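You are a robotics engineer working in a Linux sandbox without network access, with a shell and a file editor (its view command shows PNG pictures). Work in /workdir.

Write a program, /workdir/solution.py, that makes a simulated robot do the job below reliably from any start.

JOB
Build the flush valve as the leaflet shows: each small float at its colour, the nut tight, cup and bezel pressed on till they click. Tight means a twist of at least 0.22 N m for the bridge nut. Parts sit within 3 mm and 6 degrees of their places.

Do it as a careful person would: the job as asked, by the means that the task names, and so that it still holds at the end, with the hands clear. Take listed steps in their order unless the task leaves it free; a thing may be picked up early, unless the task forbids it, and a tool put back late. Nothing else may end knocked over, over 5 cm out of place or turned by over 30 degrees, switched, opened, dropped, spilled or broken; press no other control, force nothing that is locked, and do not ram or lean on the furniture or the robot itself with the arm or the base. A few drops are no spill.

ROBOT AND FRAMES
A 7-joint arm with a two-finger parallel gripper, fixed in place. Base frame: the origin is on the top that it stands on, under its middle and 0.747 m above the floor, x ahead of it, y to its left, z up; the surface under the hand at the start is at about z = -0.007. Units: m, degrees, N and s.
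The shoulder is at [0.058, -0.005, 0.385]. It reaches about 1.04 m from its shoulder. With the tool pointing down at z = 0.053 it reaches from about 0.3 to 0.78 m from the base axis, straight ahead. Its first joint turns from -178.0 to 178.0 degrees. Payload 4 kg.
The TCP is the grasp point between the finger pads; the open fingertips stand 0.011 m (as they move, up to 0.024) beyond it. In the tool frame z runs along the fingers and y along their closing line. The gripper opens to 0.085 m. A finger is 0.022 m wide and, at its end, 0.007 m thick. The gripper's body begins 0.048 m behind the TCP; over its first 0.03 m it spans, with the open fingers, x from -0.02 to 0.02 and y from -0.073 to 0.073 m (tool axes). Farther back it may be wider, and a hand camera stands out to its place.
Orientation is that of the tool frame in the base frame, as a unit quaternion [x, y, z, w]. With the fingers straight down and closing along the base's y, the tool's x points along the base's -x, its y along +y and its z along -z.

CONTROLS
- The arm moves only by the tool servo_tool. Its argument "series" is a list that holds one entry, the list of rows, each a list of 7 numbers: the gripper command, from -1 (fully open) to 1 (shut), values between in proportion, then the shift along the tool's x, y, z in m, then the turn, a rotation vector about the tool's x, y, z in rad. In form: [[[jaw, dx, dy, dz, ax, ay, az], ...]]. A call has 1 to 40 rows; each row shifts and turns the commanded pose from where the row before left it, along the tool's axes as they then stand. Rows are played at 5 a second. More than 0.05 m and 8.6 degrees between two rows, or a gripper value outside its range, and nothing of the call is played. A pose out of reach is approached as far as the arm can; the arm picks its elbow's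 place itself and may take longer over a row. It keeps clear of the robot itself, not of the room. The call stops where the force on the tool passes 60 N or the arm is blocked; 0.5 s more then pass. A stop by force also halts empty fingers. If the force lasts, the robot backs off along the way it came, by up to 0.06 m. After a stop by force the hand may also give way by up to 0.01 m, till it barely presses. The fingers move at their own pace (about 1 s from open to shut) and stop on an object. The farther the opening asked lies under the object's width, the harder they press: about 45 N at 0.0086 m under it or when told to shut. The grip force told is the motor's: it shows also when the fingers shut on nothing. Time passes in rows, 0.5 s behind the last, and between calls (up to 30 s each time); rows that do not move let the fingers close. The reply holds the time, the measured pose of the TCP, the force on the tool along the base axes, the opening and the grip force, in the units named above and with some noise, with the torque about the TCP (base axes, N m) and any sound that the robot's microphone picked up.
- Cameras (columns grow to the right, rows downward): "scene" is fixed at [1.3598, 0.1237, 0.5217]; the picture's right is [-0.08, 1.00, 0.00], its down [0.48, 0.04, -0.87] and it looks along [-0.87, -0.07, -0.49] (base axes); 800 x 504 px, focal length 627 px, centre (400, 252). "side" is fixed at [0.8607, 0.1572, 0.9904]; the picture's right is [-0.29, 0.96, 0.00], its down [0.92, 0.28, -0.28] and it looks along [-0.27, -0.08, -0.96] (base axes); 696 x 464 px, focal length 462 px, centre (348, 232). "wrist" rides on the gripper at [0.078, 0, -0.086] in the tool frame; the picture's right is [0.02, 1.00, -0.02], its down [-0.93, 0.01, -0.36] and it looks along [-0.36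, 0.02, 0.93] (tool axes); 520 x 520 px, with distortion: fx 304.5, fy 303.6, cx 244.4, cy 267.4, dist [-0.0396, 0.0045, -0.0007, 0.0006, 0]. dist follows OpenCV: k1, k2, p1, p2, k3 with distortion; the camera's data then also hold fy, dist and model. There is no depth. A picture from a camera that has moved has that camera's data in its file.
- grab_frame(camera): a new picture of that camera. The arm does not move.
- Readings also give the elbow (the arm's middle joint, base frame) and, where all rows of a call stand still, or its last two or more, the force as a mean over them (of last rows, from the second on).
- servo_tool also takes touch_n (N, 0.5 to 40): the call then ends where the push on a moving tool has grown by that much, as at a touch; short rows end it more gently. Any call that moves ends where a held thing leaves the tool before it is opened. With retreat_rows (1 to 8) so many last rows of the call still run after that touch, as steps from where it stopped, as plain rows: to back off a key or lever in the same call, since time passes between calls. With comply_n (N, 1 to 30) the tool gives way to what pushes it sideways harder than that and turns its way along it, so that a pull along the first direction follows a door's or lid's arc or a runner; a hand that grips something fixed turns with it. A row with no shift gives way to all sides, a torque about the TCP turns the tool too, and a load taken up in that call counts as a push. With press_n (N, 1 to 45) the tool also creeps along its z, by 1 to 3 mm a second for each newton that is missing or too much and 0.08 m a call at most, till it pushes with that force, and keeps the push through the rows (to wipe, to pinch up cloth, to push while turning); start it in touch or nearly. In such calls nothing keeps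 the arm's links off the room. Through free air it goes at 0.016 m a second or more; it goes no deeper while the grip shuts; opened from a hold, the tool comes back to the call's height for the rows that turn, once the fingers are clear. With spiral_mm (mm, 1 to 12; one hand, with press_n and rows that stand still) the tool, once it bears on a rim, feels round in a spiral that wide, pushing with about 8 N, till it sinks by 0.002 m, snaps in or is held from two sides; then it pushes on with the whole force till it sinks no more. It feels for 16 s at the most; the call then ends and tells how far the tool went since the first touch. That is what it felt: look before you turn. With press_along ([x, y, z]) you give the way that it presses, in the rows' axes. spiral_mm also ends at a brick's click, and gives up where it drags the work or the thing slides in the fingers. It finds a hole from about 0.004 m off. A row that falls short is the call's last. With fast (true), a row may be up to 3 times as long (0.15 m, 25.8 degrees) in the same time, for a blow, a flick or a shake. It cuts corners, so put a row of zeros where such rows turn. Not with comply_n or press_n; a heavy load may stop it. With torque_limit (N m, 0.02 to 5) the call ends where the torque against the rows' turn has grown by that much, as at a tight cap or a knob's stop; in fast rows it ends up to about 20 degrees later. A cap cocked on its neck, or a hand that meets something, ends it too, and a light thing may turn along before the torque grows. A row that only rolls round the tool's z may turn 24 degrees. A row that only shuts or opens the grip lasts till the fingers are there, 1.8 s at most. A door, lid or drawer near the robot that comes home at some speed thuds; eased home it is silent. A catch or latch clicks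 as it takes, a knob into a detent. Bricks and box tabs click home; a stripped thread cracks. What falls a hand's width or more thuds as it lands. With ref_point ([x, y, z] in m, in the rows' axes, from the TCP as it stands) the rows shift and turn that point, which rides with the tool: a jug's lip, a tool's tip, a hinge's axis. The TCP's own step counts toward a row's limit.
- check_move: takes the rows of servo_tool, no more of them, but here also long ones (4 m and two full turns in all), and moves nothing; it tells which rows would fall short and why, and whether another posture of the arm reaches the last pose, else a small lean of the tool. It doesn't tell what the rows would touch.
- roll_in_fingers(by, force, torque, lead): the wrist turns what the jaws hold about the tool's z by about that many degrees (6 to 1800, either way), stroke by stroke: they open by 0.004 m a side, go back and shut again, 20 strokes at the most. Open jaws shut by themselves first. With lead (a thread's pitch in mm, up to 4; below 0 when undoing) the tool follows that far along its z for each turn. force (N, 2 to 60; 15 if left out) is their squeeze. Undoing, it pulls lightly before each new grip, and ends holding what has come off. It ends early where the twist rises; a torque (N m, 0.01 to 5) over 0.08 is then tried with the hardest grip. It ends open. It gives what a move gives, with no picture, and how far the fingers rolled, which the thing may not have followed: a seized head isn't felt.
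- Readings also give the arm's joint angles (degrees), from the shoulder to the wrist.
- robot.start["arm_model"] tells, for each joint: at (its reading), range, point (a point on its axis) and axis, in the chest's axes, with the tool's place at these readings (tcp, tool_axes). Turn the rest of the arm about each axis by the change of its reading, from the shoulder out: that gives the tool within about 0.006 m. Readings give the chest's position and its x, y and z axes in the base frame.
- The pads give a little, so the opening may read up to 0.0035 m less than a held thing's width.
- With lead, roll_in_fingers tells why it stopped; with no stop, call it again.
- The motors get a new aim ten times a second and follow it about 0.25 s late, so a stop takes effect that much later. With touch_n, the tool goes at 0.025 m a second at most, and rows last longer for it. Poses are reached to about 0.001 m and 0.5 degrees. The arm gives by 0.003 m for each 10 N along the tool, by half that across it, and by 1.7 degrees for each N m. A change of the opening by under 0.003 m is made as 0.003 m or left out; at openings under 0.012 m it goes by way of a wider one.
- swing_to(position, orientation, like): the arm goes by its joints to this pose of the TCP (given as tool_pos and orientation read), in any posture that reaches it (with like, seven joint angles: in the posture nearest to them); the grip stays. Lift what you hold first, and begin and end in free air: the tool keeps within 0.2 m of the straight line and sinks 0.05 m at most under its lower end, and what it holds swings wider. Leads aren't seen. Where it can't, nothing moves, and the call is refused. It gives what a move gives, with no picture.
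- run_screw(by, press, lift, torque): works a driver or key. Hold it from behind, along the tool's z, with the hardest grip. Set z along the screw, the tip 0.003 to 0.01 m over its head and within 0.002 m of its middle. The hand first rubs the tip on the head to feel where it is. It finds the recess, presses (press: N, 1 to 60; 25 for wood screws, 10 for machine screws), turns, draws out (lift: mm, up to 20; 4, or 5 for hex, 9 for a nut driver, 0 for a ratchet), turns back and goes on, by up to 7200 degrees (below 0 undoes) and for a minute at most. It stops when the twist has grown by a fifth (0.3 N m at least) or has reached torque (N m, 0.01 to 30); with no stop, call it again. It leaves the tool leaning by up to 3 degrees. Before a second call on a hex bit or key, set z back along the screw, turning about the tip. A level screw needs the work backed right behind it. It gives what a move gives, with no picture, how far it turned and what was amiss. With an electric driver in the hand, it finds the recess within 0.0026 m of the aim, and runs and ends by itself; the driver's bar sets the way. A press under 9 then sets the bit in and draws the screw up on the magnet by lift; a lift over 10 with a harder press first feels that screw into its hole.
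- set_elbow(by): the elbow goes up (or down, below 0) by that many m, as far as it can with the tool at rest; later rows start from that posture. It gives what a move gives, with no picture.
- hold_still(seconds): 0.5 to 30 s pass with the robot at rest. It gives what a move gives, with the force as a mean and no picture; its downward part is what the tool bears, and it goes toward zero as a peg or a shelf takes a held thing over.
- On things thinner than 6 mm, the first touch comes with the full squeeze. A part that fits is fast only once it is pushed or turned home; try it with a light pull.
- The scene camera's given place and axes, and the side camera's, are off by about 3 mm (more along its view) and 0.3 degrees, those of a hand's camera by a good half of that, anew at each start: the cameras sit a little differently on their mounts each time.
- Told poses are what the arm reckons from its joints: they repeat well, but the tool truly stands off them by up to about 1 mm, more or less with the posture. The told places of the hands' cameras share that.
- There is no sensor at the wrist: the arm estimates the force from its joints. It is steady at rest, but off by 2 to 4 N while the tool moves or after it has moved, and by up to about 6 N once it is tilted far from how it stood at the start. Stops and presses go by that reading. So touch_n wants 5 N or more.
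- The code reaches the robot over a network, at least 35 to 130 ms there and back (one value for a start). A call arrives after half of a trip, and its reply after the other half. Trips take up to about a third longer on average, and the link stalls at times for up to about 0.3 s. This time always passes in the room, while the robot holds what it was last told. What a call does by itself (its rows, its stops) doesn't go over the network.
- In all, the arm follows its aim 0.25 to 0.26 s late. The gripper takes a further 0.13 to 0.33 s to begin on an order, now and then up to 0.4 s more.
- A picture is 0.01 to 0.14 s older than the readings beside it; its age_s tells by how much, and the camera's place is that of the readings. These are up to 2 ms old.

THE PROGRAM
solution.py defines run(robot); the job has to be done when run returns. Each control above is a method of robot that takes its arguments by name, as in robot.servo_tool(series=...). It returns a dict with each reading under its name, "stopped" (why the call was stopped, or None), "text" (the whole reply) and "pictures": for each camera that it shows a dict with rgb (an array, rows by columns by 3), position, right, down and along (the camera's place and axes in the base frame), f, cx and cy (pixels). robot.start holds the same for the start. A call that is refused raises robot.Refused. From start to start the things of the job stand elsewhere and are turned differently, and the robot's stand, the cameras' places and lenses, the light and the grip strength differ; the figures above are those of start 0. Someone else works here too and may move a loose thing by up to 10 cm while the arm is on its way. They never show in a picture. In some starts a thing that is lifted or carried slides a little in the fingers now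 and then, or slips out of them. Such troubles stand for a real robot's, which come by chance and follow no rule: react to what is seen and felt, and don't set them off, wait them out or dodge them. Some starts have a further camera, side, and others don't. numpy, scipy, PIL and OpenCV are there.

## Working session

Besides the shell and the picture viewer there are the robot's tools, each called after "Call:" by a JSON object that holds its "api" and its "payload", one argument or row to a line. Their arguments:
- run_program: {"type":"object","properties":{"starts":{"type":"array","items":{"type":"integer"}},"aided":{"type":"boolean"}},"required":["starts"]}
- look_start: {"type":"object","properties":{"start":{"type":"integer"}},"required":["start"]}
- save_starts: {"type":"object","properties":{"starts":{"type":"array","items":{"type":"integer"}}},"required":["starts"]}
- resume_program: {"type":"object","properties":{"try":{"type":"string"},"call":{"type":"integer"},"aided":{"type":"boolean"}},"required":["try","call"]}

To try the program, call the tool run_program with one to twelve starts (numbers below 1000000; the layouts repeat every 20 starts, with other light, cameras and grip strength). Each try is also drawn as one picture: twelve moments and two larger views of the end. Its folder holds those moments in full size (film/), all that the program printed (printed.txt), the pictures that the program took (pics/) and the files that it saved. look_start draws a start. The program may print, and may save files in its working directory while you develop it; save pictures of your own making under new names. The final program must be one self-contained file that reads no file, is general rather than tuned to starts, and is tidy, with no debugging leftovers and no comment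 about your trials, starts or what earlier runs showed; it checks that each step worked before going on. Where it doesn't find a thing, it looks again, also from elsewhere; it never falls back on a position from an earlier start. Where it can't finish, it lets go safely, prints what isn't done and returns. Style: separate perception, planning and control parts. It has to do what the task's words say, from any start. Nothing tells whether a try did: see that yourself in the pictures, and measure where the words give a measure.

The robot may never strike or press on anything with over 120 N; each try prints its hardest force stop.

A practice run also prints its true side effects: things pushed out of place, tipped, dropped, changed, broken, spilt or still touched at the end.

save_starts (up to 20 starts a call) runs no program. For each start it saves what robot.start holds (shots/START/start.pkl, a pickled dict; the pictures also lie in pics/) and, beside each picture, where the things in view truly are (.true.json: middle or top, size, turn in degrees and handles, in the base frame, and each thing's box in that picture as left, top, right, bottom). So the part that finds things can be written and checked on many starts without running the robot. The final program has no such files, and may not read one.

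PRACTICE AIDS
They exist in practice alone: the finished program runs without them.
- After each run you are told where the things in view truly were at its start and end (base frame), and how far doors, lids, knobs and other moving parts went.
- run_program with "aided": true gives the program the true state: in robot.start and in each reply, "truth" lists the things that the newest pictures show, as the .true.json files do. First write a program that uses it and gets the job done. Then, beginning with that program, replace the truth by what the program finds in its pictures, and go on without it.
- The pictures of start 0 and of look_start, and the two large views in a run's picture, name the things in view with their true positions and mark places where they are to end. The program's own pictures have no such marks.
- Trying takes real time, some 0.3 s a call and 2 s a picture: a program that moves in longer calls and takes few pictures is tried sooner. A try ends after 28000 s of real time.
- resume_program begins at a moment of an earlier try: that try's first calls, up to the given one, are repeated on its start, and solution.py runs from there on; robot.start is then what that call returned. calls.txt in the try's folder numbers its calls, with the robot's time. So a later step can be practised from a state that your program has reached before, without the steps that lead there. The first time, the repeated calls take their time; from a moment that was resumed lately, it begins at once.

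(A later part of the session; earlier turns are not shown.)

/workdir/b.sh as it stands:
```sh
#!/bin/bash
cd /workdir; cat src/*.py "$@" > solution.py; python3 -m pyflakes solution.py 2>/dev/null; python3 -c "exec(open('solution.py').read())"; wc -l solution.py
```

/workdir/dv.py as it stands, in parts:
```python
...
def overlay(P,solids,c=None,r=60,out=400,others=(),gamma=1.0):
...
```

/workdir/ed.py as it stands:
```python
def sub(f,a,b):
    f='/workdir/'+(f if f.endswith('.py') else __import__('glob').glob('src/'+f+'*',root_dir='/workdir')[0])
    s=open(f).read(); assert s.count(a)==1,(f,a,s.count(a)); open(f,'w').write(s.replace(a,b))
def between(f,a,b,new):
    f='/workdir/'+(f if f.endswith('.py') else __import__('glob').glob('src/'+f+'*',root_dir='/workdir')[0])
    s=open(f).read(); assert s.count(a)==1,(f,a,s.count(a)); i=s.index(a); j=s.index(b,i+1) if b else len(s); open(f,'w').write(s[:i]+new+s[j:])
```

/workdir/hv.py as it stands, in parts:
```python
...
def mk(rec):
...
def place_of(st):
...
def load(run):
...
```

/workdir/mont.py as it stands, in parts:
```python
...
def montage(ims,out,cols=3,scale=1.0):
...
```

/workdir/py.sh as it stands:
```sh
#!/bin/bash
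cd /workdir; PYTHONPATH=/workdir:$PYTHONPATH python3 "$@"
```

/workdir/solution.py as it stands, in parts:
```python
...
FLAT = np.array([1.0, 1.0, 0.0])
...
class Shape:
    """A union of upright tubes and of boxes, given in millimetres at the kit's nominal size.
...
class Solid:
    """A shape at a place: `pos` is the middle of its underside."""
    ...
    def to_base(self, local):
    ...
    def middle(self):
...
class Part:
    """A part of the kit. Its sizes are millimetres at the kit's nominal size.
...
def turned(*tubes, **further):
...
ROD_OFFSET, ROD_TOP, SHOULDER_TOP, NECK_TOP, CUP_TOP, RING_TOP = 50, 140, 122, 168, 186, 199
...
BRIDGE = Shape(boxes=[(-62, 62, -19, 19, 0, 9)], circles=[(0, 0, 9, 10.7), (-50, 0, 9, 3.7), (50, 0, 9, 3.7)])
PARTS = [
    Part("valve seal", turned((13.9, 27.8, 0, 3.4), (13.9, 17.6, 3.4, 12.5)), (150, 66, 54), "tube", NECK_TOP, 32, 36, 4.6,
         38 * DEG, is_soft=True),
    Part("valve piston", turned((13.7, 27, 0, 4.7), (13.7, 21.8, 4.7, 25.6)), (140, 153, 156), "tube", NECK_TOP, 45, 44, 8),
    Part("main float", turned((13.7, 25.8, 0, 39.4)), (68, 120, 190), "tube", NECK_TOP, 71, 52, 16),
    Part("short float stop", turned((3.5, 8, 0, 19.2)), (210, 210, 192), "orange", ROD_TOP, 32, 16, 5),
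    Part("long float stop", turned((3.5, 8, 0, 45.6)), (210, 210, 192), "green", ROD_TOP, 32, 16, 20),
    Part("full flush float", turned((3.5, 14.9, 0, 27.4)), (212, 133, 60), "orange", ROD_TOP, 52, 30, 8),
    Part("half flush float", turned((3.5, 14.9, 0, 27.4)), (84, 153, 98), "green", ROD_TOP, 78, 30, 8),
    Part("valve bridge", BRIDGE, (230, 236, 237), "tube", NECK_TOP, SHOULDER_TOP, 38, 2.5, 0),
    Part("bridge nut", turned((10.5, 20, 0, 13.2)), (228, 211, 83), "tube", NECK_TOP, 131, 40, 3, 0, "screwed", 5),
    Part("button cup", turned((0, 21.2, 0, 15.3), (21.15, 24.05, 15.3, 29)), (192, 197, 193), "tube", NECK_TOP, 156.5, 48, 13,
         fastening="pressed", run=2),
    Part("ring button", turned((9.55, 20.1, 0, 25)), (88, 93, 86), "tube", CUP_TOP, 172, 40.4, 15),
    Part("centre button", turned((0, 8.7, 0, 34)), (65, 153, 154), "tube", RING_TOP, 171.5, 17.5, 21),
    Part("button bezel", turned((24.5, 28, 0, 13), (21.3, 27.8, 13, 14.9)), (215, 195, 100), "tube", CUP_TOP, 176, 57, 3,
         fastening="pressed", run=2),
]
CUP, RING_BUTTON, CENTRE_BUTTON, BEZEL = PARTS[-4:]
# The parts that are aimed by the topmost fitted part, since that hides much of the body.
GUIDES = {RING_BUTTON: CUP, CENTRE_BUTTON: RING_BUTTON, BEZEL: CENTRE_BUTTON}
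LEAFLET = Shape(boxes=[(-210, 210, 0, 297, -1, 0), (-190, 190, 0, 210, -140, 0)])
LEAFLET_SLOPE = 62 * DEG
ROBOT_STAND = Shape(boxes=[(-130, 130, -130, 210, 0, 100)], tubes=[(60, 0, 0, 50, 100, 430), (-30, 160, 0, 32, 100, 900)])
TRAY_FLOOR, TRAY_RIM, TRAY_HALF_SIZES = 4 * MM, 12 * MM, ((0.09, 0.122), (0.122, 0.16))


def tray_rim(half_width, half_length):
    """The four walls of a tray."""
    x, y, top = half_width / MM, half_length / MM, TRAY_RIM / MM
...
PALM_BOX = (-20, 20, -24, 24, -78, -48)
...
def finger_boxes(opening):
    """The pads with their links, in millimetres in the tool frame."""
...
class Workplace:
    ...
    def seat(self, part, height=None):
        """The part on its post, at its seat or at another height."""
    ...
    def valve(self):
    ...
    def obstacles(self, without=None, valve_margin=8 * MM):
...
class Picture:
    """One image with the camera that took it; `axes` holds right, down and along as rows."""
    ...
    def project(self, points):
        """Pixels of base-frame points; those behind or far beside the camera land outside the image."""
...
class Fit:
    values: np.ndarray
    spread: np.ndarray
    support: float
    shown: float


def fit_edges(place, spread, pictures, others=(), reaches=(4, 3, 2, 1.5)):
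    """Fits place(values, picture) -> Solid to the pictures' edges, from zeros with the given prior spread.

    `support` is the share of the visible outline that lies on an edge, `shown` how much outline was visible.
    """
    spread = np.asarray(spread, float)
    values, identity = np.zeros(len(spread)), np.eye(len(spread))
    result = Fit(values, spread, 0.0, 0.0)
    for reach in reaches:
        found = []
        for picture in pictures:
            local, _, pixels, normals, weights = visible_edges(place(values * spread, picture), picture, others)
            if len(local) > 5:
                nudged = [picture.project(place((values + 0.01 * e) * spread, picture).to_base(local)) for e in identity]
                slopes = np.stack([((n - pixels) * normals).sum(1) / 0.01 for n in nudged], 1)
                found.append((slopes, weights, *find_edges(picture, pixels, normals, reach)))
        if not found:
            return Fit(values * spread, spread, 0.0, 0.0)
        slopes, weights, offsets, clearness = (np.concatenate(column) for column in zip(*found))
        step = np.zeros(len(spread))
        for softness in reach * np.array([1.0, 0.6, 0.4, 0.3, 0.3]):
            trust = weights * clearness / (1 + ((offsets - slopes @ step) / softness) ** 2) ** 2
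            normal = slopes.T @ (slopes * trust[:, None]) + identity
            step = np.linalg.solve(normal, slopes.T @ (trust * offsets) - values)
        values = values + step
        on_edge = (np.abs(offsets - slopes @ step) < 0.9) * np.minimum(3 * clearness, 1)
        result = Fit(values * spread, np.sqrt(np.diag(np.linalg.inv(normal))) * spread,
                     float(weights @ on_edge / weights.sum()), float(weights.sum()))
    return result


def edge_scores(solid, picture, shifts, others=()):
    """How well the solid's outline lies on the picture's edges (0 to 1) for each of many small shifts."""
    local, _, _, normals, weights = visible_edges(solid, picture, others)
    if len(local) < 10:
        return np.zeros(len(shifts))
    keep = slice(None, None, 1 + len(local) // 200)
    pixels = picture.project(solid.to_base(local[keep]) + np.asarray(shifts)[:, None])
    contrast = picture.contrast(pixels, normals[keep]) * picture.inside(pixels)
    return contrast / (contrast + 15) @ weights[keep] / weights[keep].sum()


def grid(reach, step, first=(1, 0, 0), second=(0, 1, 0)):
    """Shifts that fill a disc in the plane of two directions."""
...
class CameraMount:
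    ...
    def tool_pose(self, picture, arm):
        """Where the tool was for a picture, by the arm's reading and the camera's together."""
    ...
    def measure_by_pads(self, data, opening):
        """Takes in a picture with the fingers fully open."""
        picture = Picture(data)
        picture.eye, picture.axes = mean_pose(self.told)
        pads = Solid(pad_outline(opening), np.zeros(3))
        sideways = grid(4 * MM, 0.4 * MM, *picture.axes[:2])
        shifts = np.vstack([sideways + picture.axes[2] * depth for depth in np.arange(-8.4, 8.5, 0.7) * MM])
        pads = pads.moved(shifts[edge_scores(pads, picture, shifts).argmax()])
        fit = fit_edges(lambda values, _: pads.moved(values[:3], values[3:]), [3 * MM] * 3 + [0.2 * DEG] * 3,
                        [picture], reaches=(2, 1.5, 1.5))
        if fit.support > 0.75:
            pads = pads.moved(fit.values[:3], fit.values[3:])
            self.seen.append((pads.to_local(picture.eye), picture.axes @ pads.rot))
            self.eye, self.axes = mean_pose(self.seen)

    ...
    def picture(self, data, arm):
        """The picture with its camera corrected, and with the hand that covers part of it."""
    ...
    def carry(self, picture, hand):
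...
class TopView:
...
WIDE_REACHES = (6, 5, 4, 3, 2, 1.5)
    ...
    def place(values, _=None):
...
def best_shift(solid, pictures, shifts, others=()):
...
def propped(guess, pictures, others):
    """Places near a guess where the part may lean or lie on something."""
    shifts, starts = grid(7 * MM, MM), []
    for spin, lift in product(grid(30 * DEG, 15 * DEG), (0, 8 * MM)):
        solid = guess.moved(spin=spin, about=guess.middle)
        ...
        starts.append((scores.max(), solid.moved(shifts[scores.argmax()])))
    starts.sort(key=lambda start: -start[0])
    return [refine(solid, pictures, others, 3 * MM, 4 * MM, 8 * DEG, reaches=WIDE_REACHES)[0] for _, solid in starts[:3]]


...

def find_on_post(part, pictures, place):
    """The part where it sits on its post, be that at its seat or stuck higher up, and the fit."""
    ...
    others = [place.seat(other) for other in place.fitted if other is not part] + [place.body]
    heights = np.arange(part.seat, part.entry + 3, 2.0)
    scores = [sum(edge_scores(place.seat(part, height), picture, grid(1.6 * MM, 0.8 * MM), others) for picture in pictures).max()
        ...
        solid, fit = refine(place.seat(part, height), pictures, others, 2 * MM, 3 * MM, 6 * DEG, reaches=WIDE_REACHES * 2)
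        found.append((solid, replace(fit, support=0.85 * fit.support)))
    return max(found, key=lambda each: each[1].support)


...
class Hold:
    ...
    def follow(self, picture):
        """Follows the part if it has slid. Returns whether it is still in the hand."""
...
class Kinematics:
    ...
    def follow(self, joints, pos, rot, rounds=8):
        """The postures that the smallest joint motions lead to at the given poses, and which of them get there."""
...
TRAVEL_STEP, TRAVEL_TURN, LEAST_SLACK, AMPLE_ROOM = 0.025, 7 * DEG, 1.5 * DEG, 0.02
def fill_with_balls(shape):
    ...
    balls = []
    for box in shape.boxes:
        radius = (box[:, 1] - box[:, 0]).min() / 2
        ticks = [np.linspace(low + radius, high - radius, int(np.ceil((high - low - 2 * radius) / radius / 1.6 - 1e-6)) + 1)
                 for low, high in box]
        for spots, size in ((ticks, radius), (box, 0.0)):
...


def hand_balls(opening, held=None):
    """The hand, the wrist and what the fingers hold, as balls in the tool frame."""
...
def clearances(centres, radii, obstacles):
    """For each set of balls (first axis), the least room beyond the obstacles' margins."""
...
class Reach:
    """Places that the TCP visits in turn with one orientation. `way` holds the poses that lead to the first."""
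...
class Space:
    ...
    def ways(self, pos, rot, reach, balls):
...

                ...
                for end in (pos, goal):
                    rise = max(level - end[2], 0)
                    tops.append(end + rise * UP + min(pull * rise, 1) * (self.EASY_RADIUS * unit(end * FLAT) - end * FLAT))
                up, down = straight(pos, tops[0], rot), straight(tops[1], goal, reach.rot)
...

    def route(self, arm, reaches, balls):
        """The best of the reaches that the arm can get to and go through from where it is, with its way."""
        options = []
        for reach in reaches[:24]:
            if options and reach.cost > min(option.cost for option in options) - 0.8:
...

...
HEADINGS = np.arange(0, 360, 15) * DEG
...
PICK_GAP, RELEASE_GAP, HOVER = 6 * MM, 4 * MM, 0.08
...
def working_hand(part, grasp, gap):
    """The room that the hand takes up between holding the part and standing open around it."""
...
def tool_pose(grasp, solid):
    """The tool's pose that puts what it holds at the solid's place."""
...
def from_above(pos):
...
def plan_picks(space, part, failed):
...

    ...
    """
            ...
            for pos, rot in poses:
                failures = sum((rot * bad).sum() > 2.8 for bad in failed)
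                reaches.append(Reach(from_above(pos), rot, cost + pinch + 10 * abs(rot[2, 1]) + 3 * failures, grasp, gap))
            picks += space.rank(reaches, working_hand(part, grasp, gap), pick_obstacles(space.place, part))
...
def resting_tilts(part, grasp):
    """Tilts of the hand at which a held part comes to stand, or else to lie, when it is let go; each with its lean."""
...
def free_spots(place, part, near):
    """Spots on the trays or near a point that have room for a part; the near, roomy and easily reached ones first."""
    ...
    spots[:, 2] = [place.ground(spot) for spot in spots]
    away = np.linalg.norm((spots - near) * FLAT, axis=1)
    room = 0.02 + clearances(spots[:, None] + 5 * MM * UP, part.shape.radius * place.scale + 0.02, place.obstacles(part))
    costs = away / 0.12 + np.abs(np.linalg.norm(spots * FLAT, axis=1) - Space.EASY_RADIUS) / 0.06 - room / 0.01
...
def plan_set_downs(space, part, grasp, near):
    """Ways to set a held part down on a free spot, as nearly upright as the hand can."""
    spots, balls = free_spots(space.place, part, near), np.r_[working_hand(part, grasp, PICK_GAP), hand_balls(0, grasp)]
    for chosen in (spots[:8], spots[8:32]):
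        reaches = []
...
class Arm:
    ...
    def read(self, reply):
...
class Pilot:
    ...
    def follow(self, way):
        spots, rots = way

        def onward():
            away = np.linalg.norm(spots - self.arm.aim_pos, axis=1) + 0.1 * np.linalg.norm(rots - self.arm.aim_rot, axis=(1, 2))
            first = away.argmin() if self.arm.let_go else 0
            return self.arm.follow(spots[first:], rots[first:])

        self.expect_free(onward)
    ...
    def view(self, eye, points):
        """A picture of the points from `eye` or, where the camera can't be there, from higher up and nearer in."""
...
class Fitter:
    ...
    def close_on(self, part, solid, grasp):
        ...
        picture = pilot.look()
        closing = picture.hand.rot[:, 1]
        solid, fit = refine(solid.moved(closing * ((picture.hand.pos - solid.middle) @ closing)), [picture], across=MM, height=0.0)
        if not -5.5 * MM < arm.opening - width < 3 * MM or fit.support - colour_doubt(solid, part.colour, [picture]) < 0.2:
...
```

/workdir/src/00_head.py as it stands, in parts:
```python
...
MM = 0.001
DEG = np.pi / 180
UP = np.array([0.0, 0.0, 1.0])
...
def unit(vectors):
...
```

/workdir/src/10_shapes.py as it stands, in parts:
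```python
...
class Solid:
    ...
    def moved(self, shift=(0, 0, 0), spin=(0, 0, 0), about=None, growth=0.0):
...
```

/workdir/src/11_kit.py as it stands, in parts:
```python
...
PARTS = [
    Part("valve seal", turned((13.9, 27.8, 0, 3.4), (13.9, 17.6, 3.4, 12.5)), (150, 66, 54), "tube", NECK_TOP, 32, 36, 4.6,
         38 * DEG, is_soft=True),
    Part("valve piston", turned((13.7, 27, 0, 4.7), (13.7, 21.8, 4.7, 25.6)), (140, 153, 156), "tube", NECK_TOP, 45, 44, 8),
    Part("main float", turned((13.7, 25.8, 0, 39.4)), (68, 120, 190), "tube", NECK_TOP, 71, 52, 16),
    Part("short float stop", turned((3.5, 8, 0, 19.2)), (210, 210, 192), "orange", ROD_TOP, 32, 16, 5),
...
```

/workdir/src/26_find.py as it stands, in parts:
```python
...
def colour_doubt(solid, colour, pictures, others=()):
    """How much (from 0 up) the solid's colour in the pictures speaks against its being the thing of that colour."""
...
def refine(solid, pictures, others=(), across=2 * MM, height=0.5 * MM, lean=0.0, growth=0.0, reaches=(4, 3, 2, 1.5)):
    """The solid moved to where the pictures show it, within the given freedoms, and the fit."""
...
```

```bash
cd /workdir && grep -nE '^.{121,}$' src/*.py | sed -E 's#src/([0-9]+)_[a-z]+.py#\1#'
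```

```text
10:31:        spans = [*self.boxes, *([(x - r, x + r), (y - r, y + r), (bottom, top)] for x, y, _, r, bottom, top in self.columns)]
11:48:    Part("valve seal", turned((13.9, 27.8, 0, 3.4), (13.9, 17.6, 3.4, 12.5)), (150, 66, 54), "tube", NECK_TOP, 32, 36, 4.6,
11:50:    Part("valve piston", turned((13.7, 27, 0, 4.7), (13.7, 21.8, 4.7, 25.6)), (140, 153, 156), "tube", NECK_TOP, 45, 44, 8),
11:58:    Part("button cup", turned((0, 21.2, 0, 15.3), (21.15, 24.05, 15.3, 29)), (192, 197, 193), "tube", NECK_TOP, 156.5, 48, 13,
11:62:    Part("button bezel", turned((24.5, 28, 0, 13), (21.3, 27.8, 13, 14.9)), (215, 195, 100), "tube", CUP_TOP, 176, 57, 3,
11:70:ROBOT_STAND = Shape(boxes=[(-130, 130, -130, 210, 0, 100)], tubes=[(60, 0, 0, 50, 100, 430), (-30, 160, 0, 32, 100, 900)])
11:77:    return Shape(boxes=[(-x, x, -y, 5 - y, 0, top), (-x, x, y - 5, y, 0, top), (-x, 5 - x, -y, y, 0, top), (x - 5, x, -y, y, 0, top)])
22:67:                nudged = [picture.project(place((values + 0.01 * e) * spread, picture).to_base(local)) for e in identity]
24:48:        return self.carry(picture, Solid(Shape(boxes=finger_boxes(arm.opening) + [PALM_BOX]), *self.tool_pose(picture, arm)))
25:9:        self.points = np.stack(np.meshgrid(np.arange(low[0], high[0], cell), np.arange(low[1], high[1], cell), z), -1)[:, :, 0]
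26:78:        ends = [[(side * x, -half_length, 0), (side * x, half_length, 0)] for side in (-1, 1) for x in (half_gap, half_gap - 4 * MM)]
26:151:    return [refine(solid, pictures, others, 3 * MM, 4 * MM, 8 * DEG, reaches=WIDE_REACHES)[0] for _, solid in starts[:3]]
26:210:    fit = fit_edges(seen, [2 * MM, 2 * MM, 0.3 * MM, 1.5 * DEG] + [0.05 * DEG] * 3, pictures, place.valve()[1:], WIDE_REACHES)
26:233:    scores = [sum(edge_scores(place.seat(part, height), picture, grid(1.6 * MM, 0.8 * MM), others) for picture in pictures).max()
26:237:        solid, fit = refine(place.seat(part, height), pictures, others, 2 * MM, 3 * MM, 6 * DEG, reaches=WIDE_REACHES * 2)
32:11:        ticks = [np.linspace(low + radius, high - radius, int(np.ceil((high - low - 2 * radius) / radius / 1.6 - 1e-6)) + 1)
32:59:    shares = np.linspace(0, 1, 2 + int(max(length / TRAVEL_STEP, (abs(sweep) + np.linalg.norm(lean)) / TRAVEL_TURN)))[1:]
32:114:                    tops.append(end + rise * UP + min(pull * rise, 1) * (self.EASY_RADIUS * unit(end * FLAT) - end * FLAT))
32:133:                forearm = clearances(self.kinematics.forearm_points(postures), self.FOREARM_RADIUS, self.place.obstacles())
36:86:                reaches.append(Reach(np.array([*sights, over, pos + slide * UP]), rot, (slide / 0.035) ** 2, grasp=grasp))
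36:129:                reaches.append(Reach(from_above(pos), rot, cost + pinch + 10 * abs(rot[2, 1]) + 3 * failures, grasp, gap))
36:208:    room = 0.02 + clearances(spots[:, None] + 5 * MM * UP, part.shape.radius * place.scale + 0.02, place.obstacles(part))
36:218:        for (rank, spot), (tilt, lean), heading in product(enumerate(chosen), resting_tilts(part, grasp), HEADINGS[::2]):
42:71:            away = np.linalg.norm(spots - self.arm.aim_pos, axis=1) + 0.1 * np.linalg.norm(rots - self.arm.aim_rot, axis=(1, 2))
44:48:                pictures.append(self.pilot.view(place.body.to_base((along, side * aside, height)), place.body.to_base(outline)))
44:100:        """Measures how far the centre button stands off the cup's middle. The cup's rim shows only from straight above."""
46:96:        solid, fit = refine(solid.moved(closing * ((picture.hand.pos - solid.middle) @ closing)), [picture], across=MM, height=0.0)
46:97:        if not -5.5 * MM < arm.opening - width < 3 * MM or fit.support - colour_doubt(solid, part.colour, [picture]) < 0.2:
```

```bash
cd /workdir && cat > k7.py <<'EOF'
from k1 import *
ims=[]
for run in sorted(glob.glob('/workdir/runs/03[456]*')):
    R=load(run.split('/')[-1]); part=PARTS[0]
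    for n in [k for k in R if R[k][5]=='close_on valve seal']:
        P=mk(R[n]); pl=place_of(R[n][6]); s=pl.loose[part]; c=P.hand.rot[:,1]
        s2,f=refine(s.moved(c*((P.hand.pos-s.middle)@c)),[P],across=MM,height=0.0); T=np.array(R[n][4][part.name]['centre'])
        ax=np.array([unit(np.cross(UP,c)),c,UP])
        print(run[-11:],n,ax@(T-s.middle)/MM,ax@(s2.middle-s.middle)/MM,'lean %.0f'%(s.lean/DEG),'sup %.2f doubt %.2f'%(f.support,colour_doubt(s2,part.colour,[P])),R[n][4][part.name]['tilt'])
        if run[-2:] in ('52','53','57','61','62'): ims.append(overlay(P,[s2],r=90,out=380))
mont.montage(ims,'v/a.png',4,1)
EOF
./py.sh k7.py
```

```text
034_start49 29 [1.  3.3 0.3] [ 0.5  1.4 -0. ] lean 0 sup 0.48 doubt 0.00 0
034_start49 51 [ 1.7 -0.7  1.8] [ 0.2 -0.2 -0. ] lean 0 sup 0.65 doubt 0.01 0
034_start50 31 [-0.2  0.2  1.5] [ 0.1 -0.  -0. ] lean 0 sup 0.62 doubt 0.00 0
034_start50 53 [0.3 1.  2. ] [0.1 0.3 0. ] lean 0 sup 0.55 doubt 0.00 0
034_start51 29 [1.  0.9 1.5] [ 0.5  0.6 -0. ] lean 0 sup 0.38 doubt 0.01 0
034_start51 68 [1.1 0.5 1.8] [ 0.4 -1.   0. ] lean 0 sup 0.57 doubt 0.01 0
034_start52 29 [3.4 0.7 1.1] [-0.3  0.1  0. ] lean 0 sup 0.21 doubt 0.01 1
034_start52 40 [ 0.5 -0.2  1.1] [-0.   0.1  0. ] lean 0 sup 0.62 doubt 0.00 0
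034_start52 62 [0.  1.4 0.8] [0.2 0.4 0. ] lean 0 sup 0.53 doubt 0.00 0
035_start53 46 [-0.4 -0.  -0.7] [0.2 0.6 0. ] lean 0 sup 0.58 doubt 0.00 0
035_start53 63 [-0.2  0.2  0.6] [-0.1 -0.   0. ] lean 0 sup 0.46 doubt 0.00 0
035_start55 53 [1.8 0.2 0.4] [-1.2 -0.6 -0. ] lean 180 sup 0.70 doubt 0.01 180
035_start55 74 [-1.3 -1.5 -0.4] [-0.3 -1.3  0. ] lean 9 sup 0.49 doubt 0.01 11
035_start56 48 [ 0.4 -0.2 -0.4] [ 0.1  0.2 -0. ] lean 0 sup 0.45 doubt 0.01 0
036_start57 29 [1.3 0.2 0.9] [ 1.   0.6 -0. ] lean 0 sup 0.37 doubt 0.00 0
036_start61 31 [ 1.1 -0.7  0.5] [ 0.4 -0.7 -0. ] lean 0 sup 0.53 doubt 0.01 0
036_start62 29 [-0.1 -0.1 -0.7] [-0.5 -1.  -0. ] lean 0 sup 0.56 doubt 0.00 0
036_start63 33 [1.2 0.2 0.3] [ 0.3 -0.4 -0. ] lean 0 sup 0.58 doubt 0.01 0
036_start64 29 [-0.3  0.3  0.1] [0.2 0.5 0. ] lean 0 sup 0.63 doubt 0.00 0
036_start65 29 [1.2 0.6 0.7] [ 0.5 -0.1 -0. ] lean 0 sup 0.53 doubt 0.02 0
```

View /workdir/v/a.png

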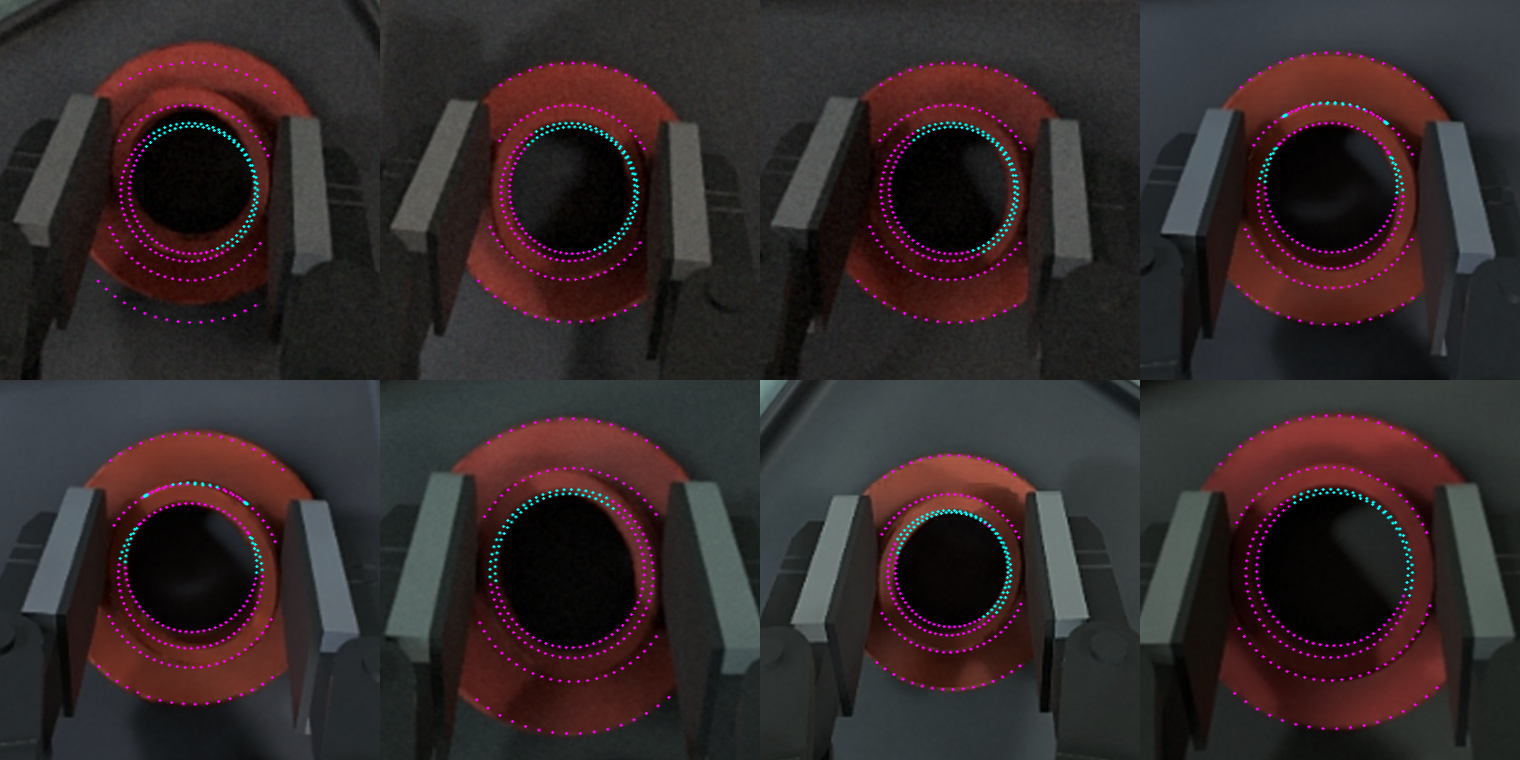

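```bash
cd /workdir && cat > /tmp/e.py <<'EOF'
from ed import *
sub('10','''        spans = [*self.boxes, *([(x - r, x + r), (y - r, y + r), (bottom, top)] for x, y, _, r, bottom, top in self.columns)]
        self.corners = np.array([corner for span in spans for corner in product(*span)])''',
'''        spans = [[(x - r, x + r), (y - r, y + r), (bottom, top)] for x, y, _, r, bottom, top in self.columns]
        self.corners = np.array([corner for span in (*self.boxes, *spans) for corner in product(*span)])''')
between('11','PARTS = [','CUP, RING_BUTTON','''PARTS = [
    Part("valve seal", turned((13.9, 27.8, 0, 3.4), (13.9, 17.6, 3.4, 12.5)), colour=(150, 66, 54),
         post="tube", entry=NECK_TOP, seat=32, width=36, grip_height=4.6, best_tilt=38 * DEG, is_soft=True),
    Part("valve piston", turned((13.7, 27, 0, 4.7), (13.7, 21.8, 4.7, 25.6)), colour=(140, 153, 156),
         post="tube", entry=NECK_TOP, seat=45, width=44, grip_height=8),
    Part("main float", turned((13.7, 25.8, 0, 39.4)), colour=(68, 120, 190),
         post="tube", entry=NECK_TOP, seat=71, width=52, grip_height=16),
    Part("short float stop", turned((3.5, 8, 0, 19.2)), colour=(210, 210, 192),
         post="orange", entry=ROD_TOP, seat=32, width=16, grip_height=5),
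    Part("long float stop", turned((3.5, 8, 0, 45.6)), colour=(210, 210, 192),
         post="green", entry=ROD_TOP, seat=32, width=16, grip_height=20),
    Part("full flush float", turned((3.5, 14.9, 0, 27.4)), colour=(212, 133, 60),
         post="orange", entry=ROD_TOP, seat=52, width=30, grip_height=8),
    Part("half flush float", turned((3.5, 14.9, 0, 27.4)), colour=(84, 153, 98),
         post="green", entry=ROD_TOP, seat=78, width=30, grip_height=8),
    Part("valve bridge", BRIDGE, colour=(230, 236, 237),
         post="tube", entry=NECK_TOP, seat=SHOULDER_TOP, width=38, grip_height=2.5, best_tilt=0),
    Part("bridge nut", turned((10.5, 20, 0, 13.2)), colour=(228, 211, 83),
         post="tube", entry=NECK_TOP, seat=131, width=40, grip_height=3, best_tilt=0, fastening="screwed", run=5),
    Part("button cup", turned((0, 21.2, 0, 15.3), (21.15, 24.05, 15.3, 29)), colour=(192, 197, 193),
         post="tube", entry=NECK_TOP, seat=156.5, width=48, grip_height=13, fastening="pressed", run=2),
    Part("ring button", turned((9.55, 20.1, 0, 25)), colour=(88, 93, 86),
         post="tube", entry=CUP_TOP, seat=172, width=40.4, grip_height=15),
    Part("centre button", turned((0, 8.7, 0, 34)), colour=(65, 153, 154),
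         post="tube", entry=RING_TOP, seat=171.5, width=17.5, grip_height=21),
    Part("button bezel", turned((24.5, 28, 0, 13), (21.3, 27.8, 13, 14.9)), colour=(215, 195, 100),
         post="tube", entry=CUP_TOP, seat=176, width=57, grip_height=3, fastening="pressed", run=2),
]
''')
sub('11','''ROBOT_STAND = Shape(boxes=[(-130, 130, -130, 210, 0, 100)], tubes=[''','''ROBOT_STAND = Shape(boxes=[(-130, 130, -130, 210, 0, 100)],
                    tubes=[''')
sub('11','''(-x, x, y - 5, y, 0, top), (-x, 5''','''(-x, x, y - 5, y, 0, top),
                        (-x, 5''')
sub('22','''                nudged = [picture.project(place((values + 0.01 * e) * spread, picture).to_base(local)) for e in identity]
                slopes = np.stack([((n - pixels) * normals).sum(1) / 0.01 for n in nudged], 1)''',
'''                nudged = [place((values + 0.01 * row) * spread, picture).to_base(local) for row in identity]
                slopes = np.stack([((picture.project(each) - pixels) * normals).sum(1) / 0.01 for each in nudged], 1)''')
sub('22','''    values: np.ndarray
    spread: np.ndarray
''','''    """`support` is the share of the visible outline that lies on an edge, `shown` how much outline was visible."""
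    values: np.ndarray
''')
sub('22','''from zeros with the given prior spread.

    `support` is the share of the visible outline that lies on an edge, `shown` how much outline was visible.
    """''','''from zeros with the given prior spread."""''')
sub('22','''    result = Fit(values, spread, 0.0, 0.0)
''','')
sub('22','Fit(values * spread, spread, 0.0, 0.0)','Fit(values * spread, 0.0, 0.0)')
between('22','        on_edge = ','\n\ndef edge_scores','''    on_edge = (np.abs(offsets - slopes @ step) < 0.9) * np.minimum(3 * clearness, 1)
    return Fit(values * spread, float(weights @ on_edge / weights.sum()), float(weights.sum()))
''')
sub('24','''        picture = Picture(data)
        return self.carry(picture, Solid(Shape(boxes=finger_boxes(arm.opening) + [PALM_BOX]), *self.tool_pose(picture, arm)))''',
'''        picture, hand = Picture(data), Shape(boxes=finger_boxes(arm.opening) + [PALM_BOX])
        return self.carry(picture, Solid(hand, *self.tool_pose(picture, arm)))''')
sub('25','''        self.points = np.stack(np.meshgrid(np.arange(low[0], high[0], cell), np.arange(low[1], high[1], cell), z), -1)[:, :, 0]''',
'''        xs, ys = np.arange(low[0], high[0], cell), np.arange(low[1], high[1], cell)
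        self.points = np.stack(np.meshgrid(xs, ys, z), -1)[:, :, 0]''')
sub('26','''(side * x, half_length, 0)] for side''','''(side * x, half_length, 0)]
                for side''')
sub('26','''    starts.sort(key=lambda start: -start[0])
    return [refine(solid, pictures, others, 3 * MM, 4 * MM, 8 * DEG, reaches=WIDE_REACHES)[0] for _, solid in starts[:3]]''',
'''    best = sorted(starts, key=lambda start: -start[0])[:3]
    return [refine(solid, pictures, others, 3 * MM, 4 * MM, 8 * DEG, reaches=WIDE_REACHES)[0] for _, solid in best]''')
sub('26','''    fit = fit_edges(seen, [2 * MM, 2 * MM, 0.3 * MM, 1.5 * DEG] + [0.05 * DEG] * 3, pictures, place.valve()[1:], WIDE_REACHES)''',
'''    spread = [2 * MM, 2 * MM, 0.3 * MM, 1.5 * DEG] + [0.05 * DEG] * 3
    fit = fit_edges(seen, spread, pictures, place.valve()[1:], WIDE_REACHES)''')
between('26','    heights = np.arange(part.seat','        found.append((solid, replace','''    guesses = [place.seat(part, height) for height in np.arange(part.seat, part.entry + 3, 2.0)]
    shifts = grid(1.6 * MM, 0.8 * MM)
    guesses.sort(key=lambda guess: sum(edge_scores(guess, picture, shifts, others) for picture in pictures).max())
    found = [refine(place.seat(part), pictures, others, MM, MM, 0.5 * DEG)]
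    for guess in guesses[-3:]:
        solid, fit = refine(guess, pictures, others, 2 * MM, 3 * MM, 6 * DEG, reaches=WIDE_REACHES * 2)
''')
sub('32','''        radius = (box[:, 1] - box[:, 0]).min() / 2
        ticks = [np.linspace(low + radius, high - radius, int(np.ceil((high - low - 2 * radius) / radius / 1.6 - 1e-6)) + 1)
                 for low, high in box]''','''        sizes = box[:, 1] - box[:, 0]
        radius = sizes.min() / 2
        counts = 1 + np.ceil((sizes / radius - 2) / 1.6 - 1e-6).astype(int)
        ticks = [np.linspace(low + radius, high - radius, count) for (low, high), count in zip(box, counts)]''')
sub('32','''    shares = np.linspace(0, 1, 2 + int(max(length / TRAVEL_STEP, (abs(sweep) + np.linalg.norm(lean)) / TRAVEL_TURN)))[1:]''',
'''    steps = max(length / TRAVEL_STEP, (abs(sweep) + np.linalg.norm(lean)) / TRAVEL_TURN)
    shares = np.linspace(0, 1, 2 + int(steps))[1:]''')
sub('32','''                    rise = max(level - end[2], 0)
                    tops.append(end + rise * UP + min(pull * rise, 1) * (self.EASY_RADIUS * unit(end * FLAT) - end * FLAT))''',
'''                    rise, inward = max(level - end[2], 0), self.EASY_RADIUS * unit(end * FLAT) - end * FLAT
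                    tops.append(end + rise * UP + min(pull * rise, 1) * inward)''')
sub('32','''        options = []
        for reach in reaches[:24]:''','''        options, obstacles = [], self.place.obstacles()
        for reach in reaches[:24]:''')
sub('32','self.FOREARM_RADIUS, self.place.obstacles())','self.FOREARM_RADIUS, obstacles)')
sub('36','''                reaches.append(Reach(np.array([*sights, over, pos + slide * UP]), rot, (slide / 0.035) ** 2, grasp=grasp))''',
'''                reaches.append(Reach(np.array([*sights, over, pos + slide * UP]), rot, (slide / 0.035) ** 2, grasp))''')
sub('36','''                failures = sum((rot * bad).sum() > 2.8 for bad in failed)
                reaches.append(Reach(from_above(pos), rot, cost + pinch + 10 * abs(rot[2, 1]) + 3 * failures, grasp, gap))''',
'''                slant, failures = abs(rot[2, 1]), sum((rot * bad).sum() > 2.8 for bad in failed)
                reaches.append(Reach(from_above(pos), rot, cost + pinch + 10 * slant + 3 * failures, grasp, gap))''')
sub('36','''    away = np.linalg.norm((spots - near) * FLAT, axis=1)
    room = 0.02 + clearances(spots[:, None] + 5 * MM * UP, part.shape.radius * place.scale + 0.02, place.obstacles(part))''',
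'''    away, radius = np.linalg.norm((spots - near) * FLAT, axis=1), part.shape.radius * place.scale
    room = AMPLE_ROOM + clearances(spots[:, None] + 5 * MM * UP, radius + AMPLE_ROOM, place.obstacles(part))''')
sub('36','''    spots, balls = free_spots(space.place, part, near), np.r_[working_hand(part, grasp, PICK_GAP), hand_balls(0, grasp)]
''','''    spots, tilts = free_spots(space.place, part, near), resting_tilts(part, grasp)
    balls = np.r_[working_hand(part, grasp, PICK_GAP), hand_balls(0, grasp)]
''')
sub('36','product(enumerate(chosen), resting_tilts(part, grasp), HEADINGS[::2])','product(enumerate(chosen), tilts, HEADINGS[::2])')
sub('42','''        spots, rots = way

        def onward():
            away = np.linalg.norm(spots - self.arm.aim_pos, axis=1) + 0.1 * np.linalg.norm(rots - self.arm.aim_rot, axis=(1, 2))
            first = away.argmin() if self.arm.let_go else 0
            return self.arm.follow(spots[first:], rots[first:])
''','''        (spots, rots), arm = way, self.arm

        def onward():
            away = np.linalg.norm(spots - arm.aim_pos, axis=1) + 0.1 * np.linalg.norm(rots - arm.aim_rot, axis=(1, 2))
            first = away.argmin() if arm.let_go else 0
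            return arm.follow(spots[first:], rots[first:])
''')
sub('44','''                pictures.append(self.pilot.view(place.body.to_base((along, side * aside, height)), place.body.to_base(outline)))''',
'''                eye = place.body.to_base((along, side * aside, height))
                pictures.append(self.pilot.view(eye, place.body.to_base(outline)))''')
sub('44','''"""Measures how far the centre button stands off the cup's middle. The cup's rim shows only from straight above."""''',
'''"""Measures the centre button's place in the cup, whose rim shows round the buttons only from straight above."""''')
sub('46','''        solid, fit = refine(solid.moved(closing * ((picture.hand.pos - solid.middle) @ closing)), [picture], across=MM, height=0.0)
        if not -5.5 * MM < arm.opening - width < 3 * MM or fit.support - colour_doubt(solid, part.colour, [picture]) < 0.2:''',
'''        if not -5.5 * MM < arm.opening - width < 3 * MM or solid is None:''')
sub('46','''        closing = picture.hand.rot[:, 1]
''','''        solid = find_in_grip(part, solid, picture)
''')
sub('26','''def find_on_post(''','''def find_in_grip(part, solid, picture):
    """The part as the fingers have closed on it, or None. They centre it, and may squeeze a soft one aside."""
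    closing = picture.hand.rot[:, 1]
    solid = solid.moved(closing * ((picture.hand.pos - solid.middle) @ closing))
    if part.is_soft:
        solid = best_shift(solid, [picture], grid(4 * MM, 0.4 * MM))
    solid, fit = refine(solid, [picture], across=MM, height=0.0)
    return solid if fit.support - colour_doubt(solid, part.colour, [picture]) > 0.2 else None


def find_on_post(''')
EOF
./py.sh /tmp/e.py; ./b.sh; grep -nE '^.{121,}$' src/*.py; sed -i 's/s2,f=refine(s.moved(c\*((P.hand.pos-s.middle)@c)),\[P\],across=MM,height=0.0)/s2,f=refine(find_in_grip(part,s,P),[P],across=0.1*MM,height=0.0)/' k7.py; ./py.sh k7.py
cat > lint.py <<'EOF'
import ast,re,collections,builtins
s=open('solution.py').read(); t=ast.parse(s)
uses=collections.Counter(n.id for n in ast.walk(t) if isinstance(n,ast.Name) and isinstance(n.ctx,ast.Load))
uses.update(n.attr for n in ast.walk(t) if isinstance(n,ast.Attribute) and isinstance(n.ctx,ast.Load))
for n in ast.walk(t):
    if isinstance(n,(ast.FunctionDef,ast.ClassDef)) and not uses[n.name] and n.name not in('run','__init__'): print('unused def',n.name)
    if isinstance(n,ast.Attribute) and isinstance(n.ctx,ast.Store) and not uses[n.attr]: print('unused attr',n.attr)
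    if isinstance(n,ast.alias) and not uses[n.asname or n.name]: print('unused import',n.name)
    if isinstance(n,ast.FunctionDef):
        ld={m.id for m in ast.walk(n) if isinstance(m,ast.Name) and isinstance(m.ctx,ast.Load)}
        st={m.id for m in ast.walk(n) if isinstance(m,ast.Name) and isinstance(m.ctx,ast.Store)}|{a.arg for a in n.args.args}
        for v in st-ld-{'_','self'}: print('unused local',n.name,v)
for n in t.body:
    if isinstance(n,ast.Assign):
        for m in ast.walk(n.targets[0]):
            if isinstance(m,ast.Name) and not uses[m.id]: print('unused const',m.id)
import symtable
g={}; exec(s,g)
def walk(tb):
    for y in tb.get_symbols():
        if y.is_global() and y.is_referenced() and y.get_name() not in g and not hasattr(builtins,y.get_name()): print('undefined',tb.get_name(),y.get_name())
    for c in tb.get_children(): walk(c)
walk(symtable.symtable(s,'s','exec'))
EOF
python3 lint.py
```

```text
2120 solution.py
034_start49 29 [1.  3.3 0.3] [ 0.5  1.4 -0. ] lean 0 sup 0.48 doubt 0.00 0
034_start49 51 [ 1.7 -0.7  1.8] [ 0.2 -0.2 -0. ] lean 0 sup 0.65 doubt 0.01 0
034_start50 31 [-0.2  0.2  1.5] [ 0.1 -0.  -0. ] lean 0 sup 0.61 doubt 0.00 0
034_start50 53 [0.3 1.  2. ] [0.  0.3 0. ] lean 0 sup 0.57 doubt 0.00 0
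034_start51 29 [1.  0.9 1.5] [ 1.   1.9 -0. ] lean 0 sup 0.39 doubt 0.01 0
034_start51 68 [1.1 0.5 1.8] [ 0.4 -1.   0. ] lean 0 sup 0.57 doubt 0.01 0
034_start52 29 [3.4 0.7 1.1] [ 3.4 -0.   0. ] lean 0 sup 0.43 doubt 0.00 1
034_start52 40 [ 0.5 -0.2  1.1] [-0.   0.1  0. ] lean 0 sup 0.62 doubt 0.00 0
034_start52 62 [0.  1.4 0.8] [0.2 0.4 0. ] lean 0 sup 0.54 doubt 0.00 0
035_start53 46 [-0.4 -0.  -0.7] [0.2 0.6 0. ] lean 0 sup 0.58 doubt 0.00 0
035_start53 63 [-0.2  0.2  0.6] [-0.1 -0.   0. ] lean 0 sup 0.46 doubt 0.00 0
035_start55 53 [1.8 0.2 0.4] [-1.4 -0.6 -0. ] lean 180 sup 0.69 doubt 0.01 180
035_start55 74 [-1.3 -1.5 -0.4] [-0.3 -1.3  0. ] lean 9 sup 0.50 doubt 0.01 11
035_start56 48 [ 0.4 -0.2 -0.4] [-0.1 -0.8 -0. ] lean 0 sup 0.45 doubt 0.01 0
036_start57 29 [1.3 0.2 0.9] [ 1.   0.6 -0. ] lean 0 sup 0.35 doubt 0.00 0
036_start61 31 [ 1.1 -0.7  0.5] [ 0.5 -1.  -0. ] lean 0 sup 0.53 doubt 0.01 0
036_start62 29 [-0.1 -0.1 -0.7] [-0.5 -1.  -0. ] lean 0 sup 0.54 doubt 0.00 0
036_start63 33 [1.2 0.2 0.3] [ 0.3 -0.4 -0. ] lean 0 sup 0.59 doubt 0.01 0
036_start64 29 [-0.3  0.3  0.1] [0.2 0.5 0. ] lean 0 sup 0.63 doubt 0.00 0
036_start65 29 [1.2 0.6 0.7] [ 1.2  1.1 -0. ] lean 0 sup 0.52 doubt 0.02 0
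unused local resting_tilts part
unused def on_level
unused attr squeeze
undefined top self
```

```bash
cd /workdir && ./b.sh && python3 lint.py; grep -n "resting_tilts\|on_level\|squeeze" src/*.py dbg.py rs.py x*.py | head -40; cat b.sh
```

```text
2120 solution.py
unused local resting_tilts part
unused def on_level
unused attr squeeze
undefined top self
src/20_camera.py:40:    def on_level(self, pixels, z):
src/26_find.py:231:    """The part as the fingers have closed on it, or None. They centre it, and may squeeze a soft one aside."""
src/36_grasps.py:193:def resting_tilts(part, grasp):
src/36_grasps.py:215:    spots, tilts = free_spots(space.place, part, near), resting_tilts(part, grasp)
src/40_arm.py:25:        self.opening, self.squeeze = reply["gripper_width"], reply["finger_force"]
dbg.py:12:    D('  #%d' % _n[0], control[:5], extra, 'p', (self.pos / MM).round(1), 'e', ((self.pos - self.aim_pos) / MM).round(1), 'F', self.force, 'Mz', r['moment'][2], 'w %.1f/%.0f' % (self.opening / MM, self.squeeze), st, r.get('heard') or '')
rs.py:15:    pilot.arm.jaw = float(np.clip(1 - 2 * (pilot.arm.opening - 0.007 * (pilot.arm.squeeze > 10)) / FULL_OPENING, -1, 1))
#!/bin/bash
cd /workdir; cat src/*.py "$@" > solution.py; python3 -m pyflakes solution.py 2>/dev/null; python3 -c "exec(open('solution.py').read())"; wc -l solution.py
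```

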